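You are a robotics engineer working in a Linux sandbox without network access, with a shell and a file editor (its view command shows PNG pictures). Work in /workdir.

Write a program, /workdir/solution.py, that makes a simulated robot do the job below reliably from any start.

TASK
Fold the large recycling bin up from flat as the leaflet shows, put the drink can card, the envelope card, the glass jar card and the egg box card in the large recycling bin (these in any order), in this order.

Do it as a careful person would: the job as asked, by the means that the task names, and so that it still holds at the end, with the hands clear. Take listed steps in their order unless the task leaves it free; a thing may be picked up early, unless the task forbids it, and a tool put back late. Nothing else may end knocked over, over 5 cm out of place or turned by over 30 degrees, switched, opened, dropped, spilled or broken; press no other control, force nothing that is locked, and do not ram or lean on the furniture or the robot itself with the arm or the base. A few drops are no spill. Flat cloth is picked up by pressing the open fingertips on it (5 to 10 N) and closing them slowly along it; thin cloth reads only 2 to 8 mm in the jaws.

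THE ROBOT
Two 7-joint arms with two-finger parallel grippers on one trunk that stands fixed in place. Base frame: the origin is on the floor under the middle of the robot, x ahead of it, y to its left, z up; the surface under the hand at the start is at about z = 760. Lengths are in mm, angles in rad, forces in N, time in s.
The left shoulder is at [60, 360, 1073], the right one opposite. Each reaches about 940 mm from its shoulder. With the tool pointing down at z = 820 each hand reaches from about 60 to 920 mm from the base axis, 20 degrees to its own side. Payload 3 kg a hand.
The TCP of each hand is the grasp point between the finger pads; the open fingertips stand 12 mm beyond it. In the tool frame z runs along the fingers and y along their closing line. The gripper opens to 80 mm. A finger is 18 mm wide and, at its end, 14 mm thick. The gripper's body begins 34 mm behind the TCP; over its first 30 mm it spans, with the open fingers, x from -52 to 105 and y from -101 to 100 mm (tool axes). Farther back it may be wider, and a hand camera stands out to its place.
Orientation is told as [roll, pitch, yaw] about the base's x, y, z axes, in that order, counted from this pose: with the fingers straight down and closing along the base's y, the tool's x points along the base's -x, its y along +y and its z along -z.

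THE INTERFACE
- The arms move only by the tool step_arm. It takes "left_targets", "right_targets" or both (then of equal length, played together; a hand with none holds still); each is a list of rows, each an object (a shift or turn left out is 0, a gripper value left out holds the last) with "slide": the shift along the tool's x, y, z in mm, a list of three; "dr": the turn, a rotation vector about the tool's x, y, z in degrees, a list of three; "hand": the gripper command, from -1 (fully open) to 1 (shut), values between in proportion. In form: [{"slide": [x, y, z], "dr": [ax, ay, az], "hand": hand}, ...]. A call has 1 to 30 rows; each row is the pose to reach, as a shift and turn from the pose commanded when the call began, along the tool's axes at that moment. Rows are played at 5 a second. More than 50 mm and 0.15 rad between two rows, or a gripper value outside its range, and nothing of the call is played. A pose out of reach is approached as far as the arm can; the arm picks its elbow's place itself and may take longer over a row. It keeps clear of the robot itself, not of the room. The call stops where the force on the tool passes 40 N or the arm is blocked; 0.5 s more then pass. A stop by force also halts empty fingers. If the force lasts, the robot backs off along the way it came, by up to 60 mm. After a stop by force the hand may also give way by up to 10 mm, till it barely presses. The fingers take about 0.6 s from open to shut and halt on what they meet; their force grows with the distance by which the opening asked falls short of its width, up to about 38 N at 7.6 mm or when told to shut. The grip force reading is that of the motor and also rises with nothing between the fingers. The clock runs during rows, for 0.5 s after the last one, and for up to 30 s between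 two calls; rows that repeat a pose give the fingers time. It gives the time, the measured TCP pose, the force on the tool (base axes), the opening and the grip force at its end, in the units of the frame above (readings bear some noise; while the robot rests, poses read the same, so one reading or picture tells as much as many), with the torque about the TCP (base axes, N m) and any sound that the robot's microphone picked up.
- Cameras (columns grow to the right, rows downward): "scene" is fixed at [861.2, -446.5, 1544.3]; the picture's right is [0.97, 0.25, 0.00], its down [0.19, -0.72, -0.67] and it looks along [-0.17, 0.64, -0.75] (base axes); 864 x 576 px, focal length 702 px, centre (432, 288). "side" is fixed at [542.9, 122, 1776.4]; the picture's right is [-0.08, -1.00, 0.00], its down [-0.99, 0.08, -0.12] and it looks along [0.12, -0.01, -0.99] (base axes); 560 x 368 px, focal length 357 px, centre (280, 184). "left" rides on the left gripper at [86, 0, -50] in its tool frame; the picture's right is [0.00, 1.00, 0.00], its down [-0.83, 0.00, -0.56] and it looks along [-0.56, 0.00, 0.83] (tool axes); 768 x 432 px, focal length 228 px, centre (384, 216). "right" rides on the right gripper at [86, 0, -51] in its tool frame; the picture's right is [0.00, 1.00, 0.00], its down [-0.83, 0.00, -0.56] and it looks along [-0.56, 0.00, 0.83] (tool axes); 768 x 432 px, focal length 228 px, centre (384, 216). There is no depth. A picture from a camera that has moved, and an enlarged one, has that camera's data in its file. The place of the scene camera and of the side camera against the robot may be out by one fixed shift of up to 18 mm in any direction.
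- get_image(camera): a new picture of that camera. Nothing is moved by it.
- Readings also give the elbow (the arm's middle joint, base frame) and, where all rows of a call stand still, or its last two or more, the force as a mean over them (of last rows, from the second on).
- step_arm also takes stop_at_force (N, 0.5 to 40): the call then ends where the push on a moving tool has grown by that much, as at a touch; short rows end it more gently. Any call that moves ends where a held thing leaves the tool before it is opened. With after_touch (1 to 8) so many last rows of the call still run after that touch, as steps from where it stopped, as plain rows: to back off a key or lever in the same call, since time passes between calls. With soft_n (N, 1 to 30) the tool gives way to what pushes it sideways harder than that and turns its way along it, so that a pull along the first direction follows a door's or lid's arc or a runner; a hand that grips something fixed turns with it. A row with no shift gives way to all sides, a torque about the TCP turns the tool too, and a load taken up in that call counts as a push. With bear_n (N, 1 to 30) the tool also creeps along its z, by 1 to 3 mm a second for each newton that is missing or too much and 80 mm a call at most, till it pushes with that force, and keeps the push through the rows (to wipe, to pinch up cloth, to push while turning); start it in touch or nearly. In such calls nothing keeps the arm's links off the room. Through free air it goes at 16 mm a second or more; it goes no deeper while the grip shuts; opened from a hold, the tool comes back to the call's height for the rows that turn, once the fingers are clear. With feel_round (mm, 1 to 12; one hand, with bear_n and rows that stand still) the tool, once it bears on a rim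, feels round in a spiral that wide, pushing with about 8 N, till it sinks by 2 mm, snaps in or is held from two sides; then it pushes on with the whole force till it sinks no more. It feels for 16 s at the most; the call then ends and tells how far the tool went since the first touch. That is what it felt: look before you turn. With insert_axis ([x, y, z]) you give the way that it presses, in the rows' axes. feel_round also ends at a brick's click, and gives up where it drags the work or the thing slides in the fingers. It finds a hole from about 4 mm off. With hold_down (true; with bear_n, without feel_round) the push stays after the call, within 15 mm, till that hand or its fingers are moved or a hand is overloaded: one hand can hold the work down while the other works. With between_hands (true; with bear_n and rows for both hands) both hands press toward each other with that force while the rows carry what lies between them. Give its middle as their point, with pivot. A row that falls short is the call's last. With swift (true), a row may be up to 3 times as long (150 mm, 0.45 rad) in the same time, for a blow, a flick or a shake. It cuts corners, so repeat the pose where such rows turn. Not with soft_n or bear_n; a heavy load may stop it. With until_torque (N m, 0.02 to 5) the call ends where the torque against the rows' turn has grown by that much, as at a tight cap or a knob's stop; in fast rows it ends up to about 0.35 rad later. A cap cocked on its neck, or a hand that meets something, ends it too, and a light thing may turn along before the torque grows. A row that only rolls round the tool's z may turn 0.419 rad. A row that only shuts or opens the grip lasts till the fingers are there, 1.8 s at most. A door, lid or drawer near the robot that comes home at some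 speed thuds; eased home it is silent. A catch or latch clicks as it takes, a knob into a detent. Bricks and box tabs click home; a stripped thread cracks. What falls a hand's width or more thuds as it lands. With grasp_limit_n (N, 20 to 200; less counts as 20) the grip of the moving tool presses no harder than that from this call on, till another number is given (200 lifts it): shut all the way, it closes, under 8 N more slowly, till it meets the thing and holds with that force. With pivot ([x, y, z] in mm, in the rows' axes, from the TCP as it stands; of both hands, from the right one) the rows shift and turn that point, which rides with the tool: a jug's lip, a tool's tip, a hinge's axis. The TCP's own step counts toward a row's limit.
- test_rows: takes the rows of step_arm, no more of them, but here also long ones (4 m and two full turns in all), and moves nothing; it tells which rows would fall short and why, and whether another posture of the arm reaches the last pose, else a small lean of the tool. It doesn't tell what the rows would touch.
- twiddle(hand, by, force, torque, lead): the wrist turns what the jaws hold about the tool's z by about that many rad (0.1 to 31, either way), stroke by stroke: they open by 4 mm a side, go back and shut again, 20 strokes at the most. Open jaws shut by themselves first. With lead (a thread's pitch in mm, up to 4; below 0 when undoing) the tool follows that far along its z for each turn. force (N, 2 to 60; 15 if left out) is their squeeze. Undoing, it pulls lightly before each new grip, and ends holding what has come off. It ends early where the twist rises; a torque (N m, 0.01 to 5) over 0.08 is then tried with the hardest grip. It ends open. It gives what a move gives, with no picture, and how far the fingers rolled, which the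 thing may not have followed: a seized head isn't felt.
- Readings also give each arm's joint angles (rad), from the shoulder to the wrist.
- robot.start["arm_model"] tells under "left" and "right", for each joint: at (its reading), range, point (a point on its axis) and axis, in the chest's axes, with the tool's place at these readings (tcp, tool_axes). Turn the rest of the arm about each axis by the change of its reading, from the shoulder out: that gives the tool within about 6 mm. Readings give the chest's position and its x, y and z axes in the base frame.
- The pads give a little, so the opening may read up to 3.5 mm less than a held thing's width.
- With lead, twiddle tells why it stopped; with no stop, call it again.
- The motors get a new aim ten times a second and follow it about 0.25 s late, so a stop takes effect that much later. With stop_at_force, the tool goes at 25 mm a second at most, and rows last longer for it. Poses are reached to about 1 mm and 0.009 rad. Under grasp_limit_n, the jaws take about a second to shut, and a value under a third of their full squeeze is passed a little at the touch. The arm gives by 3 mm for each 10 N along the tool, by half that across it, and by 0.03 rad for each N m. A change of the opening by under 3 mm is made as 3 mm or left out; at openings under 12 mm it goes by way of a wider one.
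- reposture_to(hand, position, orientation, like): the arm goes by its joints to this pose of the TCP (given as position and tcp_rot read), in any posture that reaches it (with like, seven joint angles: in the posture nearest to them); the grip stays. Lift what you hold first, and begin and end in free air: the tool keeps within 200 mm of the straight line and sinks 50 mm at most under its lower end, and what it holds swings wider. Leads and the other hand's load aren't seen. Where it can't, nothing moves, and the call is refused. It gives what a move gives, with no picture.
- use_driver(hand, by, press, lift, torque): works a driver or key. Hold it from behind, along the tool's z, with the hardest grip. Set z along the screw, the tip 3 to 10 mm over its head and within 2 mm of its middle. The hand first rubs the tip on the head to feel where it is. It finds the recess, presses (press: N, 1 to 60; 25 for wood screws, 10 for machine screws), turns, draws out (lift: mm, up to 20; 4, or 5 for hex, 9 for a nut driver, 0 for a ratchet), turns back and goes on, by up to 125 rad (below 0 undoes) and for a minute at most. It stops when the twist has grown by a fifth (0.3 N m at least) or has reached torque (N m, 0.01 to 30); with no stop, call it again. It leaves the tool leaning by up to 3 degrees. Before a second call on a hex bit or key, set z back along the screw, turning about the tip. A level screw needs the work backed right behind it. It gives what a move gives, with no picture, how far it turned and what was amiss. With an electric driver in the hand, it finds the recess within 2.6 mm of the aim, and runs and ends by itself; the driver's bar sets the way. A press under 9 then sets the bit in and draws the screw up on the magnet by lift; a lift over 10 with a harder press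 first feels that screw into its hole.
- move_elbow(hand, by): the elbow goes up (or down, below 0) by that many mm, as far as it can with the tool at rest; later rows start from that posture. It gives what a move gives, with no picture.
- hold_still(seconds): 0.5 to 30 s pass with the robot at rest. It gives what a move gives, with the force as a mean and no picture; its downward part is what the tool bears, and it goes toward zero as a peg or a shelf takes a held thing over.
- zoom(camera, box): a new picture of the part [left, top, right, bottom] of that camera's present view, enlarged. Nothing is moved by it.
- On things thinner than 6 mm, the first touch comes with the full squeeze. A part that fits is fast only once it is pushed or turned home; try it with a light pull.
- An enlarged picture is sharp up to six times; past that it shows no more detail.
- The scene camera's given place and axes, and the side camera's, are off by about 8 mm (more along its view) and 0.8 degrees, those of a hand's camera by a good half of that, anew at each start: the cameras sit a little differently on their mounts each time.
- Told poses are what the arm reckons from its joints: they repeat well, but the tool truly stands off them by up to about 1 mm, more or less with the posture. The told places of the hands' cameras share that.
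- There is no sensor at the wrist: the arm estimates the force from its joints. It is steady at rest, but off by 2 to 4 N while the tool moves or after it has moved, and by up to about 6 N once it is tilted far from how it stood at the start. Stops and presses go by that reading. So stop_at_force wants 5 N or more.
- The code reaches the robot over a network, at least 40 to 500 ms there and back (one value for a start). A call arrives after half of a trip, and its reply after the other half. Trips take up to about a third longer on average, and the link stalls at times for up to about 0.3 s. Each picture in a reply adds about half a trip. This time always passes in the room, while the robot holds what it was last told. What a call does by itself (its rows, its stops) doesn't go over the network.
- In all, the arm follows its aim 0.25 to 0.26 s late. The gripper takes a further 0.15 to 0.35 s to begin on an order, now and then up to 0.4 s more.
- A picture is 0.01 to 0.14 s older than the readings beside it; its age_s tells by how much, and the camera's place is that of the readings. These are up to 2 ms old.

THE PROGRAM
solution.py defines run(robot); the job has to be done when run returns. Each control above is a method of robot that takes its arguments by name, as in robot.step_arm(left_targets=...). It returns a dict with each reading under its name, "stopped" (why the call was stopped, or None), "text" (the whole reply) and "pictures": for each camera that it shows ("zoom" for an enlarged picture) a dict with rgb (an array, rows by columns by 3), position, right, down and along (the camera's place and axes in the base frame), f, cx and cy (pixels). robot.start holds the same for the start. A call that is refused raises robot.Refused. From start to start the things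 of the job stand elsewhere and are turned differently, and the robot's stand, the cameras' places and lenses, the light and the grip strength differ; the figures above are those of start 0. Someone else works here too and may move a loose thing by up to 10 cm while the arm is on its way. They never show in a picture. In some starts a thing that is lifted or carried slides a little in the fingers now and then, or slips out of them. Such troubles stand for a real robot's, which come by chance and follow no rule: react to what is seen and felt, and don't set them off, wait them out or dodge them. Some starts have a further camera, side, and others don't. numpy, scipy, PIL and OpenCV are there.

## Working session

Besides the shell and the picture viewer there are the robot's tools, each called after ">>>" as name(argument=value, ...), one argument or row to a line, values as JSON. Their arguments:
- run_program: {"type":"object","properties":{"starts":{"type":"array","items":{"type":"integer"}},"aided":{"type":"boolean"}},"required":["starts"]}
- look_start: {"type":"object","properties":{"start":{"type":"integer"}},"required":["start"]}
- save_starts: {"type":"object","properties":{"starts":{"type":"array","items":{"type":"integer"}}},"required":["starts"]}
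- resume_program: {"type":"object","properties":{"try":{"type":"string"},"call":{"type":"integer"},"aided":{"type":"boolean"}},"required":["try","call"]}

Start 0 reads:
clock: 0.0
left_position: [556.3, 295.6, 993.6]
left_tcp_rot: [0.001, 0.0, 0.0]
left_force: [0.0, 0.0, 0.0]
left_torque: [0.0, 0.0, 0.0]
left_width: 80.0
left_gripper_force: 0.0
left_joint angles: [0.087, -0.04, 0.042, 2.332, 0.002, 0.85, 0.127]
left_elbow: [129.0, 350.0, 1391.9]
right_position: [592.1, -213.9, 1077.4]
right_tcp_rot: [0.0, -0.002, -0.002]
right_force: [0.0, 0.0, 0.0]
right_torque: [0.0, 0.0, 0.0]
right_width: 80.0
right_gripper_force: 0.1
right_joint angles: [0.192, 0.009, 0.075, 2.042, 0.0, 1.091, 0.271]
right_elbow: [141.9, -337.9, 1387.9]
chest position: [0.0, 0.1, 1073.1]
chest axes: [[1.0, -0.0002, 0.0], [0.0002, 1.0, 0.0], [0.0, 0.0, 1.0]]
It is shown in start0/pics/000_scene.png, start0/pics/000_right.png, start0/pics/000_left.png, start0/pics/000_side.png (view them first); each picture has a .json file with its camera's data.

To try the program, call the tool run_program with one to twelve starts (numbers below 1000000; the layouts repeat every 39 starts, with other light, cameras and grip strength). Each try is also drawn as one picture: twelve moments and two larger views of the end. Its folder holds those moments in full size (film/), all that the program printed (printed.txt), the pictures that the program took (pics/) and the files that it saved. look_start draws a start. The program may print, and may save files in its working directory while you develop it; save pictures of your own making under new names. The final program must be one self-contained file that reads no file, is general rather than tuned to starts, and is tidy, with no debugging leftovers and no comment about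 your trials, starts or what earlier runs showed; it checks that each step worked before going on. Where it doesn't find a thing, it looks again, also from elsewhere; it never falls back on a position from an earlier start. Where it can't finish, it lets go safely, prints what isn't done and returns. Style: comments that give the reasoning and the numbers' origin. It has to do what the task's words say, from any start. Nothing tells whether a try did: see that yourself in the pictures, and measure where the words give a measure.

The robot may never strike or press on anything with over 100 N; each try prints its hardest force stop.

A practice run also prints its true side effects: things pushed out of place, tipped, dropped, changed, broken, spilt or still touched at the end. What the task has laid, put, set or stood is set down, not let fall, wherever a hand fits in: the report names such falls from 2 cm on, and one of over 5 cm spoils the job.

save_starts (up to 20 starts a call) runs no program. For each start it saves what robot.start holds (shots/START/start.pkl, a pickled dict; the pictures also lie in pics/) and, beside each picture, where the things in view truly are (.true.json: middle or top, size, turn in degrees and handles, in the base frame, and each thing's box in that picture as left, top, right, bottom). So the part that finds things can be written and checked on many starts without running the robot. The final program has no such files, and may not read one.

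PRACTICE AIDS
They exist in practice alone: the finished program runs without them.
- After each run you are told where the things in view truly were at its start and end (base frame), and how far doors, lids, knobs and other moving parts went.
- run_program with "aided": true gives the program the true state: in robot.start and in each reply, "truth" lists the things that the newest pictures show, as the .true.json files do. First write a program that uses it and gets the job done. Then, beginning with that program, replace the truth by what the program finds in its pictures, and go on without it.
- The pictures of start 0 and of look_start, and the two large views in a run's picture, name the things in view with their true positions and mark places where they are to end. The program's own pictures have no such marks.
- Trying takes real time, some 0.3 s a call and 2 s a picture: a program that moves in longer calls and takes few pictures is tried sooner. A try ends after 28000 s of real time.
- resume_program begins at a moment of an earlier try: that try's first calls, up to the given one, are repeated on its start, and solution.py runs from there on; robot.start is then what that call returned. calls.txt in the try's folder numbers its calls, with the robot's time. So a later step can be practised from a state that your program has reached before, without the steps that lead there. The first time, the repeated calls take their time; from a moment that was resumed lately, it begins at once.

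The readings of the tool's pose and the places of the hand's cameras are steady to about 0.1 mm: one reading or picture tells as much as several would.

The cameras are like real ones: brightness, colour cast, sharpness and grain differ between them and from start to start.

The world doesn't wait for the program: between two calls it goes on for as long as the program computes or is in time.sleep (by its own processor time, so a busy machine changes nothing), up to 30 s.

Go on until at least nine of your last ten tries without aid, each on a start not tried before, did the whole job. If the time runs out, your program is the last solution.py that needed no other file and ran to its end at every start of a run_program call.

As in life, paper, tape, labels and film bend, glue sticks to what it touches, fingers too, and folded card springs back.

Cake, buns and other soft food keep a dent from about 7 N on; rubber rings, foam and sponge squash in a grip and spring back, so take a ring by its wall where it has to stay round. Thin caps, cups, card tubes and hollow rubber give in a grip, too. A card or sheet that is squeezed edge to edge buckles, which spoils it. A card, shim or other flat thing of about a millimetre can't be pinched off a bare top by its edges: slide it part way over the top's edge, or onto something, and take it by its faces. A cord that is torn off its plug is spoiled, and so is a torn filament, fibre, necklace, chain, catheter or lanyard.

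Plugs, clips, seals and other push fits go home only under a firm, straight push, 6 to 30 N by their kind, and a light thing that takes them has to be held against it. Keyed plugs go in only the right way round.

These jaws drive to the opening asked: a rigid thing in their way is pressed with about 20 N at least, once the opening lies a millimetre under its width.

```bash
cd /workdir; ls -laR . | head -50; for f in start0/pics/*.json; do echo $f; cat $f; echo; done; nproc; free -g; python3 -V
```

```text
.:
total 16
drwxr-xr-x  4 agent agent 4096 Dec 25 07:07 .
drwxr-xr-x 22 root  root  4096 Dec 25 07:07 ..
drwxr-xr-x  2 agent agent 4096 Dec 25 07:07 pics
drwxr-xr-x  3 agent agent 4096 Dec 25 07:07 start0

./pics:
total 8
drwxr-xr-x 2 agent agent 4096 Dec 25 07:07 .
drwxr-xr-x 4 agent agent 4096 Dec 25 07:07 ..

./start0:
total 12
drwxr-xr-x 3 agent agent 4096 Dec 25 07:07 .
drwxr-xr-x 4 agent agent 4096 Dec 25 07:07 ..
drwxr-xr-x 2 agent agent 4096 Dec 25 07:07 pics

./start0/pics:
total 2048
drwxr-xr-x 2 agent agent   4096 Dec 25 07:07 .
drwxr-xr-x 3 agent agent   4096 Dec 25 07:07 ..
-rw-r--r-- 1 agent agent    193 Jan  1  1970 000_left.json
-rw-r--r-- 1 agent agent 538482 Jan  1  1970 000_left.png
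-rw-r--r-- 1 agent agent    189 Jan  1  1970 000_right.json
-rw-r--r-- 1 agent agent 454182 Jan  1  1970 000_right.png
-rw-r--r-- 1 agent agent    196 Jan  1  1970 000_scene.json
-rw-r--r-- 1 agent agent 725986 Jan  1  1970 000_scene.png
-rw-r--r-- 1 agent agent    197 Jan  1  1970 000_side.json
-rw-r--r-- 1 agent agent 347812 Jan  1  1970 000_side.png
start0/pics/000_left.json
{"position": [469.7, 295.8, 1043.9], "right": [-0.0021, 1.0, 0.0007], "down": [0.8271, 0.0013, 0.5621], "along": [0.5621, 0.0017, -0.8271], "f": 228.3, "cx": 384.0, "cy": 216.0, "age_s": 0.036}
start0/pics/000_right.json
{"position": [505.8, -213.5, 1128.2], "right": [0.0, 1.0, 0.0018], "down": [0.826, -0.0011, 0.5637], "along": [0.5637, 0.0015, -0.826], "f": 228.3, "cx": 384.0, "cy": 216.0, "age_s": 0.036}
start0/pics/000_scene.json
{"position": [861.2, -446.5, 1544.3], "right": [0.9676, 0.2523, 0.0], "down": [0.1882, -0.7217, -0.6662], "along": [-0.1681, 0.6446, -0.7458], "f": 701.7, "cx": 432.0, "cy": 288.0, "age_s": 0.074}
start0/pics/000_side.json
{"position": [542.9, 122.0, 1776.4], "right": [-0.0833, -0.9965, 0.0], "down": [-0.9887, 0.0826, -0.1248], "along": [0.1243, -0.0104, -0.9922], "f": 357.4, "cx": 280.0, "cy": 184.0, "age_s": 0.093}
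2
               total        used        free      shared  buff/cache   available
Mem:               3           0           3           0           0           3
Swap:              0           0           0
Python 3.13.15
```

View /workdir/start0/pics/000_scene.png

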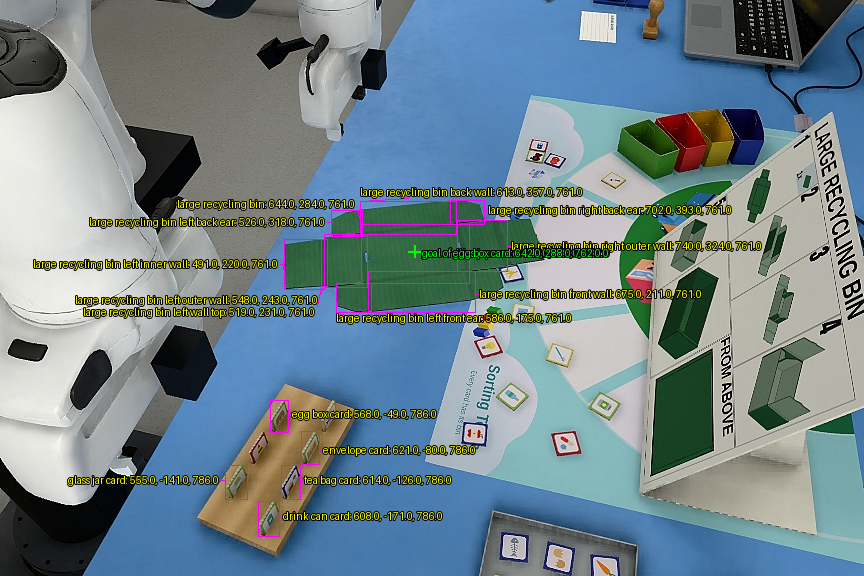

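View /workdir/start0/pics/000_right.png

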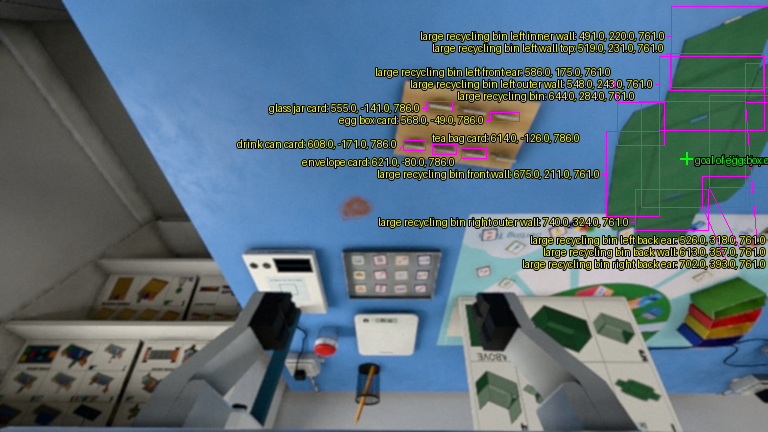

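View /workdir/start0/pics/000_left.png

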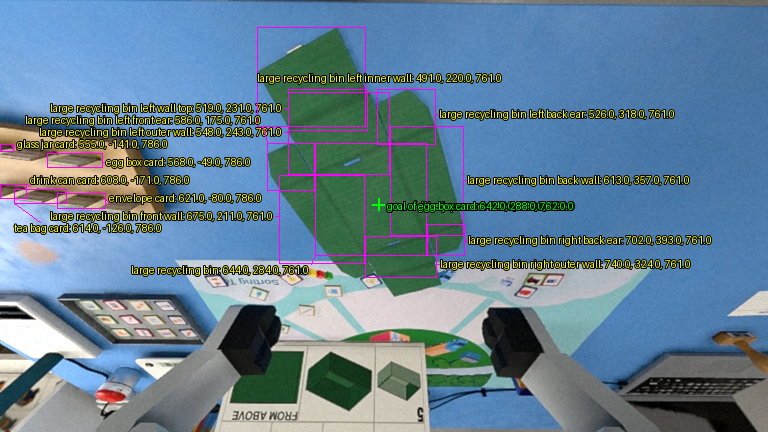

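View /workdir/start0/pics/000_side.png

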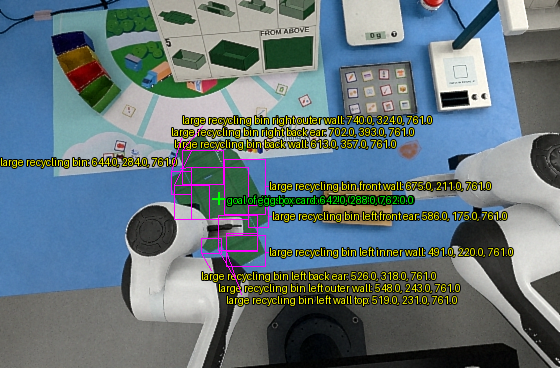

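>>> save_starts(
  starts=[0,1,2,3,4,5,6,7,8,9,10,11,12,13,14,15,16,17,18,19],
)

```text
shots/0: start.pkl, pics/000_scene.true.json, pics/000_right.true.json, pics/000_left.true.json, pics/000_side.true.json
shots/1: start.pkl, pics/000_scene.true.json, pics/000_right.true.json, pics/000_left.true.json, pics/000_side.true.json
shots/2: start.pkl, pics/000_scene.true.json, pics/000_right.true.json, pics/000_left.true.json, pics/000_side.true.json
shots/3: start.pkl, pics/000_scene.true.json, pics/000_right.true.json, pics/000_left.true.json, pics/000_side.true.json
shots/4: start.pkl, pics/000_scene.true.json, pics/000_right.true.json, pics/000_left.true.json, pics/000_side.true.json
shots/5: start.pkl, pics/000_scene.true.json, pics/000_right.true.json, pics/000_left.true.json, pics/000_side.true.json
shots/6: start.pkl, pics/000_scene.true.json, pics/000_right.true.json, pics/000_left.true.json, pics/000_side.true.json
shots/7: start.pkl, pics/000_scene.true.json, pics/000_right.true.json, pics/000_left.true.json, pics/000_side.true.json
shots/8: start.pkl, pics/000_scene.true.json, pics/000_right.true.json, pics/000_left.true.json, pics/000_side.true.json
shots/9: start.pkl, pics/000_scene.true.json, pics/000_right.true.json, pics/000_left.true.json, pics/000_side.true.json
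shots/10: start.pkl, pics/000_scene.true.json, pics/000_right.true.json, pics/000_left.true.json, pics/000_side.true.json
shots/11: start.pkl, pics/000_scene.true.json, pics/000_right.true.json, pics/000_left.true.json, pics/000_side.true.json
shots/12: start.pkl, pics/000_scene.true.json, pics/000_right.true.json, pics/000_left.true.json, pics/000_side.true.json
shots/13: start.pkl, pics/000_scene.true.json, pics/000_right.true.json, pics/000_left.true.json, pics/000_side.true.json
shots/14: start.pkl, pics/000_scene.true.json, pics/000_right.true.json, pics/000_left.true.json, pics/000_side.true.json
shots/15: start.pkl, pics/000_scene.true.json, pics/000_right.true.json, pics/000_left.true.json, pics/000_side.true.json
shots/16: start.pkl, pics/000_scene.true.json, pics/000_right.true.json, pics/000_left.true.json, pics/000_side.true.json
shots/17: start.pkl, pics/000_scene.true.json, pics/000_right.true.json, pics/000_left.true.json, pics/000_side.true.json
shots/18: start.pkl, pics/000_scene.true.json, pics/000_right.true.json, pics/000_left.true.json, pics/000_side.true.json
shots/19: start.pkl, pics/000_scene.true.json, pics/000_right.true.json, pics/000_left.true.json, pics/000_side.true.json
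```

>>> save_starts(
  starts=[20,21,22,23,24,25,26,27,28,29,30,31,32,33,34,35,36,37,38],
)

```text
shots/20: start.pkl, pics/000_scene.true.json, pics/000_right.true.json, pics/000_left.true.json, pics/000_side.true.json
shots/21: start.pkl, pics/000_scene.true.json, pics/000_right.true.json, pics/000_left.true.json, pics/000_side.true.json
shots/22: start.pkl, pics/000_scene.true.json, pics/000_right.true.json, pics/000_left.true.json, pics/000_side.true.json
shots/23: start.pkl, pics/000_scene.true.json, pics/000_right.true.json, pics/000_left.true.json, pics/000_side.true.json
shots/24: start.pkl, pics/000_scene.true.json, pics/000_right.true.json, pics/000_left.true.json, pics/000_side.true.json
shots/25: start.pkl, pics/000_scene.true.json, pics/000_right.true.json, pics/000_left.true.json, pics/000_side.true.json
shots/26: start.pkl, pics/000_scene.true.json, pics/000_right.true.json, pics/000_left.true.json, pics/000_side.true.json
shots/27: start.pkl, pics/000_scene.true.json, pics/000_right.true.json, pics/000_left.true.json, pics/000_side.true.json
shots/28: start.pkl, pics/000_scene.true.json, pics/000_right.true.json, pics/000_left.true.json, pics/000_side.true.json
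shots/29: start.pkl, pics/000_scene.true.json, pics/000_right.true.json, pics/000_left.true.json, pics/000_side.true.json
shots/30: start.pkl, pics/000_scene.true.json, pics/000_right.true.json, pics/000_left.true.json, pics/000_side.true.json
shots/31: start.pkl, pics/000_scene.true.json, pics/000_right.true.json, pics/000_left.true.json, pics/000_side.true.json
shots/32: start.pkl, pics/000_scene.true.json, pics/000_right.true.json, pics/000_left.true.json, pics/000_side.true.json
shots/33: start.pkl, pics/000_scene.true.json, pics/000_right.true.json, pics/000_left.true.json, pics/000_side.true.json
shots/34: start.pkl, pics/000_scene.true.json, pics/000_right.true.json, pics/000_left.true.json, pics/000_side.true.json
shots/35: start.pkl, pics/000_scene.true.json, pics/000_right.true.json, pics/000_left.true.json, pics/000_side.true.json
shots/36: start.pkl, pics/000_scene.true.json, pics/000_right.true.json, pics/000_left.true.json, pics/000_side.true.json
shots/37: start.pkl, pics/000_scene.true.json, pics/000_right.true.json, pics/000_left.true.json, pics/000_side.true.json
shots/38: start.pkl, pics/000_scene.true.json, pics/000_right.true.json, pics/000_left.true.json, pics/000_side.true.json
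```

```bash
cd /workdir; ls -R shots/0; cat shots/0/pics/000_scene.true.json; echo; cat shots/0/pics/000_left.true.json; python3 -c "
import pickle
s=pickle.load(open('shots/0/start.pkl','rb'))
for k,v in s.items():
    if k=='pictures':
        for c,p in v.items(): print(c,{a:(b if a!='rgb' else b.shape) for a,b in p.items()})
    else: print(k,':',v)
"
```

```text
shots/0:
pics
start.pkl

shots/0/pics:
000_left.json
000_left.png
000_left.true.json
000_right.json
000_right.png
000_right.true.json
000_scene.json
000_scene.png
000_scene.true.json
000_side.json
000_side.png
000_side.true.json
{"time_s": 0.0, "things": [{"name": "large recycling bin", "centre": [644.0, 284.0, 761.0], "size": [151.0, 102.0, 2.0], "yaw": 23.0, "tilt": 0, "foot_top_z": [760.0, 762.0], "box": [361, 224, 469, 283]}, {"name": "drink can card", "centre": [608.0, -171.0, 786.0], "size": [30.0, 30.0, 3.0], "yaw": 82.0, "tilt": 90, "foot_top_z": [771.0, 801.0], "box": [258, 501, 279, 536]}, {"name": "large recycling bin", "top": [642.0, 288.0, 762.0], "size": [112.0, 76.0], "yaw": 23.0}, {"name": "envelope card", "centre": [621.0, -80.0, 786.0], "size": [30.0, 30.0, 3.0], "yaw": 82.0, "tilt": 90, "foot_top_z": [771.0, 801.0], "box": [301, 431, 319, 464]}, {"name": "glass jar card", "centre": [555.0, -141.0, 786.0], "size": [30.0, 30.0, 3.0], "yaw": 82.0, "tilt": 90, "foot_top_z": [771.0, 801.0], "box": [225, 465, 247, 499]}, {"name": "egg box card", "centre": [568.0, -49.0, 786.0], "size": [30.0, 30.0, 3.0], "yaw": 82.0, "tilt": 90, "foot_top_z": [771.0, 801.0], "box": [270, 400, 288, 432]}, {"name": "large recycling bin left back ear", "centre": [526.0, 318.0, 761.0], "handles": [[512.0, 308.0, 761.0]], "moves": "turns", "axis": [-0.39, 0.92, 0.0], "pivot": [545.0, 329.0, 761.0], "now": 0.0, "shut_open":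 [90.0, 0.0], "box": [331, 210, 362, 236]}, {"name": "large recycling bin left outer wall", "centre": [548.0, 243.0, 761.0], "moves": "turns", "axis": [-0.39, 0.92, 0.0], "pivot": [574.0, 254.0, 761.0], "now": 0.0, "shut_open": [90.0, 0.0], "box": [324, 234, 367, 287]}, {"name": "large recycling bin left wall top", "centre": [519.0, 231.0, 761.0], "moves": "turns", "axis": [-0.39, 0.92, 0.0], "pivot": [522.0, 232.0, 761.0], "now": 0.0, "shut_open": [90.0, 0.0], "box": [321, 239, 327, 286]}, {"name": "large recycling bin back wall", "centre": [613.0, 357.0, 761.0], "moves": "turns", "axis": [0.92, 0.39, 0.0], "pivot": [624.0, 331.0, 761.0], "now": 0.0, "shut_open": [90.0, 0.0], "box": [360, 201, 456, 234]}, {"name": "large recycling bin left inner wall", "centre": [491.0, 220.0, 761.0], "handles": [[473.0, 212.0, 761.0]], "moves": "turns", "axis": [-0.39, 0.92, 0.0], "pivot": [517.0, 230.0, 761.0], "now": 0.0, "shut_open": [90.0, 0.0], "box": [284, 239, 324, 289]}, {"name": "large recycling bin left front ear", "centre": [586.0, 175.0, 761.0], "handles": [[569.0, 172.0, 761.0]], "moves": "turns", "axis": [-0.39, 0.92, 0.0], "pivot": [607.0, 182.0, 761.0], "now": -0.0, "shut_open": [90.0, 0.0], "box": [336, 283, 371, 312]}, {"name": "large recycling bin front wall", "centre": [675.0, 211.0, 761.0], "moves": "turns", "axis": [-0.92, -0.39, 0.0], "pivot": [664.0, 237.0, 761.0], "now": 0.0, "shut_open": [90.0, 0.0], "box": [368, 271, 475, 312]}, {"name": "large recycling bin right back ear", "centre": [702.0, 393.0, 761.0], "handles": [[719.0, 396.0, 761.0]], "moves": "turns", "axis": [0.39, -0.92, 0.0], "pivot": [680.0, 386.0, 761.0], "now": -0.0, "shut_open": [90.0, 0.0], "box": [450, 200, 484, 224]}, {"name": "large recycling bin right outer wall", "centre": [740.0, 324.0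, 761.0], "moves": "turns", "axis": [0.39, -0.92, 0.0], "pivot": [714.0, 313.0, 761.0], "now": 0.0, "shut_open": [90.0, 0.0], "box": [457, 220, 507, 271]}, {"name": "tea bag card", "centre": [614.0, -126.0, 786.0], "size": [30.0, 30.0, 3.0], "yaw": 82.0, "tilt": 90, "foot_top_z": [771.0, 801.0], "box": [281, 465, 300, 499]}]}
{"time_s": 0.0, "things": [{"name": "large recycling bin", "centre": [644.0, 284.0, 761.0], "size": [151.0, 102.0, 2.0], "yaw": 23.0, "tilt": 0, "foot_top_z": [760.0, 762.0], "box": [315, 143, 426, 255]}, {"name": "drink can card", "centre": [608.0, -171.0, 786.0], "size": [30.0, 30.0, 3.0], "yaw": 82.0, "tilt": 90, "foot_top_z": [771.0, 801.0], "box": [0, 184, 26, 198]}, {"name": "large recycling bin", "top": [642.0, 288.0, 762.0], "size": [112.0, 76.0], "yaw": 23.0}, {"name": "envelope card", "centre": [621.0, -80.0, 786.0], "size": [30.0, 30.0, 3.0], "yaw": 82.0, "tilt": 90, "foot_top_z": [771.0, 801.0], "box": [57, 193, 105, 208]}, {"name": "glass jar card", "centre": [555.0, -141.0, 786.0], "size": [30.0, 30.0, 3.0], "yaw": 82.0, "tilt": 90, "foot_top_z": [771.0, 801.0], "box": [0, 144, 13, 151]}, {"name": "egg box card", "centre": [568.0, -49.0, 786.0], "size": [30.0, 30.0, 3.0], "yaw": 82.0, "tilt": 90, "foot_top_z": [771.0, 801.0], "box": [47, 153, 102, 167]}, {"name": "large recycling bin left back ear", "centre": [526.0, 318.0, 761.0], "handles": [[512.0, 308.0, 761.0]], "moves": "turns", "axis": [-0.39, 0.92, 0.0], "pivot": [545.0, 329.0, 761.0], "now": 0.0, "shut_open": [90.0, 0.0], "box": [377, 89, 435, 144]}, {"name": "large recycling bin left outer wall", "centre": [548.0, 243.0, 761.0], "moves": "turns", "axis": [-0.39, 0.92, 0.0], "pivot": [574.0, 254.0, 761.0], "now": 0.0, "shut_open": [90.0, 0.0], "box": [288, 92, 389, 174]}, {"name":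 "large recycling bin left wall top", "centre": [519.0, 231.0, 761.0], "moves": "turns", "axis": [-0.39, 0.92, 0.0], "pivot": [522.0, 232.0, 761.0], "now": 0.0, "shut_open": [90.0, 0.0], "box": [288, 89, 367, 130]}, {"name": "large recycling bin back wall", "centre": [613.0, 357.0, 761.0], "moves": "turns", "axis": [0.92, 0.39, 0.0], "pivot": [624.0, 331.0, 761.0], "now": 0.0, "shut_open": [90.0, 0.0], "box": [390, 126, 463, 235]}, {"name": "large recycling bin left inner wall", "centre": [491.0, 220.0, 761.0], "handles": [[473.0, 212.0, 761.0]], "moves": "turns", "axis": [-0.39, 0.92, 0.0], "pivot": [517.0, 230.0, 761.0], "now": 0.0, "shut_open": [90.0, 0.0], "box": [257, 27, 365, 126]}, {"name": "large recycling bin left front ear", "centre": [586.0, 175.0, 761.0], "handles": [[569.0, 172.0, 761.0]], "moves": "turns", "axis": [-0.39, 0.92, 0.0], "pivot": [607.0, 182.0, 761.0], "now": -0.0, "shut_open": [90.0, 0.0], "box": [267, 143, 314, 190]}, {"name": "large recycling bin front wall", "centre": [675.0, 211.0, 761.0], "moves": "turns", "axis": [-0.92, -0.39, 0.0], "pivot": [664.0, 237.0, 761.0], "now": 0.0, "shut_open": [90.0, 0.0], "box": [279, 175, 364, 263]}, {"name": "large recycling bin right back ear", "centre": [702.0, 393.0, 761.0], "handles": [[719.0, 396.0, 761.0]], "moves": "turns", "axis": [0.39, -0.92, 0.0], "pivot": [680.0, 386.0, 761.0], "now": -0.0, "shut_open": [90.0, 0.0], "box": [427, 224, 464, 255]}, {"name": "large recycling bin right outer wall", "centre": [740.0, 324.0, 761.0], "moves": "turns", "axis": [0.39, -0.92, 0.0], "pivot": [714.0, 313.0, 761.0], "now": 0.0, "shut_open": [90.0, 0.0], "box": [365, 236, 436, 277]}, {"name": "tea bag card", "centre": [614.0, -126.0, 786.0], "size": [30.0, 30.0, 3.0], "yaw": 82.0, "tilt": 90, "foot_top_z": [771.0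, 801.0], "box": [14, 189, 66, 203]}]}stopped : None
text : clock: 0.0
left_position: [556.3, 295.6, 993.6]
left_tcp_rot: [0.001, 0.0, 0.0]
left_force: [0.0, 0.0, 0.0]
left_torque: [0.0, 0.0, 0.0]
left_width: 80.0
left_gripper_force: 0.0
left_joint angles: [0.087, -0.04, 0.042, 2.332, 0.002, 0.85, 0.127]
left_elbow: [129.0, 350.0, 1391.9]
right_position: [592.1, -213.9, 1077.4]
right_tcp_rot: [0.0, -0.002, -0.002]
right_force: [0.0, 0.0, 0.0]
right_torque: [0.0, 0.0, 0.0]
right_width: 80.0
right_gripper_force: 0.1
right_joint angles: [0.192, 0.009, 0.075, 2.042, 0.0, 1.091, 0.271]
right_elbow: [141.9, -337.9, 1387.9]
chest position: [0.0, 0.1, 1073.1]
chest axes: [[1.0, -0.0002, 0.0], [0.0002, 1.0, 0.0], [0.0, 0.0, 1.0]]
clock : 0.0
left_position : [556.3, 295.6, 993.6]
left_tcp_rot : [0.001, 0.0, 0.0]
left_force : [0.0, 0.0, 0.0]
left_torque : [0.0, 0.0, 0.0]
left_width : 80.0
left_gripper_force : 0.0
left_joint angles : [0.087, -0.04, 0.042, 2.332, 0.002, 0.85, 0.127]
left_elbow : [129.0, 350.0, 1391.9]
right_position : [592.1, -213.9, 1077.4]
right_tcp_rot : [0.0, -0.002, -0.002]
right_force : [0.0, 0.0, 0.0]
right_torque : [0.0, 0.0, 0.0]
right_width : 80.0
right_gripper_force : 0.1
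right_joint angles : [0.192, 0.009, 0.075, 2.042, 0.0, 1.091, 0.271]
right_elbow : [141.9, -337.9, 1387.9]
chest position : [0.0, 0.1, 1073.1]
chest axes : [[1.0, -0.0002, 0.0], [0.0002, 1.0, 0.0], [0.0, 0.0, 1.0]]
scene {'position': array([ 861.2, -446.5, 1544.3]), 'right': array([0.9676, 0.2523, 0.    ]), 'down': array([ 0.1882, -0.7217, -0.6662]), 'along': array([-0.1681,  0.6446, -0.7458]), 'f': 701.7, 'cx': 432.0, 'cy': 288.0, 'age_s': 0.074, 'rgb': (576, 864, 3)}
right {'position': array([ 505.8, -213.5, 1128.2]), 'right': array([0.    , 1.    , 0.0018]), 'down': array([ 0.826 , -0.0011,  0.5637]), 'along': array([ 0.5637,  0.0015, -0.826 ]), 'f': 228.3, 'cx': 384.0, 'cy': 216.0, 'age_s': 0.036, 'rgb': (432, 768, 3)}
left {'position': array([ 469.7,  295.8, 1043.9]), 'right': array([-2.1e-03,  1.0e+00,  7.0e-04]), 'down': array([0.8271, 0.0013, 0.5621]), 'along': array([ 0.5621,  0.0017, -0.8271]), 'f': 228.3, 'cx': 384.0, 'cy': 216.0, 'age_s': 0.036, 'rgb': (432, 768, 3)}
side {'position': array([ 542.9,  122. , 1776.4]), 'right': array([-0.0833, -0.9965,  0.    ]), 'down': array([-0.9887,  0.0826, -0.1248]), 'along': array([ 0.1243, -0.0104, -0.9922]), 'f': 357.4, 'cx': 280.0, 'cy': 184.0, 'age_s': 0.093, 'rgb': (368, 560, 3)}
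arm_model : {'left': {'at': [0.08639, -0.04032, 0.04241, 2.33228, 0.00262, 0.8505, 0.12793], 'range': [[-2.86234, 2.86234], [-1.72788, 1.72788], [-2.86234, 2.86234], [0.10472, 3.03687], [-2.86234, 2.86234], [-0.57596, 3.12414], [-3.64774, 2.07694]], 'point': [[60.0, 360.0, 0.0], [60.0, 360.0, 0.0], [47.3, 361.1, 315.7], [129.1, 350.5, 319.1], [469.1, 306.8, 127.5], [469.1, 306.8, 127.5], [556.3, 295.7, 20.4]], 'axis': [[0.0, 0.0, -1.0], [0.0863, 0.9963, 0.0], [0.0402, -0.0035, -0.9992], [0.1284, 0.9917, 0.0017], [-0.745, 0.0953, 0.6603], [0.1267, 0.9919, -0.0002], [0.0009, 0.0001, 1.0]], 'slides': [False, False, False, False, False, False, False], 'tcp': [556.2, 295.6, -79.6], 'tool_axes': [[-1.0, -0.0009, 0.0009], [-0.0009, 1.0, -0.0001], [-0.0009, -0.0001, -1.0]]}, 'right': {'at': [0.19286, 0.00855, 0.0754, 2.04169, -0.00035, 1.09031, 0.27018], 'range': [[-2.86234, 2.86234], [-1.72788, 1.72788], [-2.86234, 2.86234], [0.10472, 3.03687], [-2.86234, 2.86234], [-0.57596, 3.12414], [-3.64774, 2.07694]], 'point': [[60.0, -360.0, 0.0], [60.0, -360.0, 0.0], [62.7, -359.5, 316.0], [142.2, -337.6, 315.3], [507.4, -237.2, 211.3], [507.4, -237.2, 211.3], [592.3, -213.8, 104.4]], 'axis': [[0.0, 0.0, 1.0], [-0.1916, 0.9815, 0.0], [0.0084, 0.0016, 1.0], [-0.265, 0.9642, 0.0006], [0.8554, 0.2354, -0.4613], [-0.2652, 0.9642, 0.0003], [0.0009, 0.0005, -1.0]], 'slides': [False, False, False, False, False, False, False], 'tcp': [592.4, -213.7, 4.4], 'tool_axes': [[-1.0, 0.0017, -0.0009], [0.0017, 1.0, 0.0005], [0.0009, 0.0005, -1.0]]}}
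```

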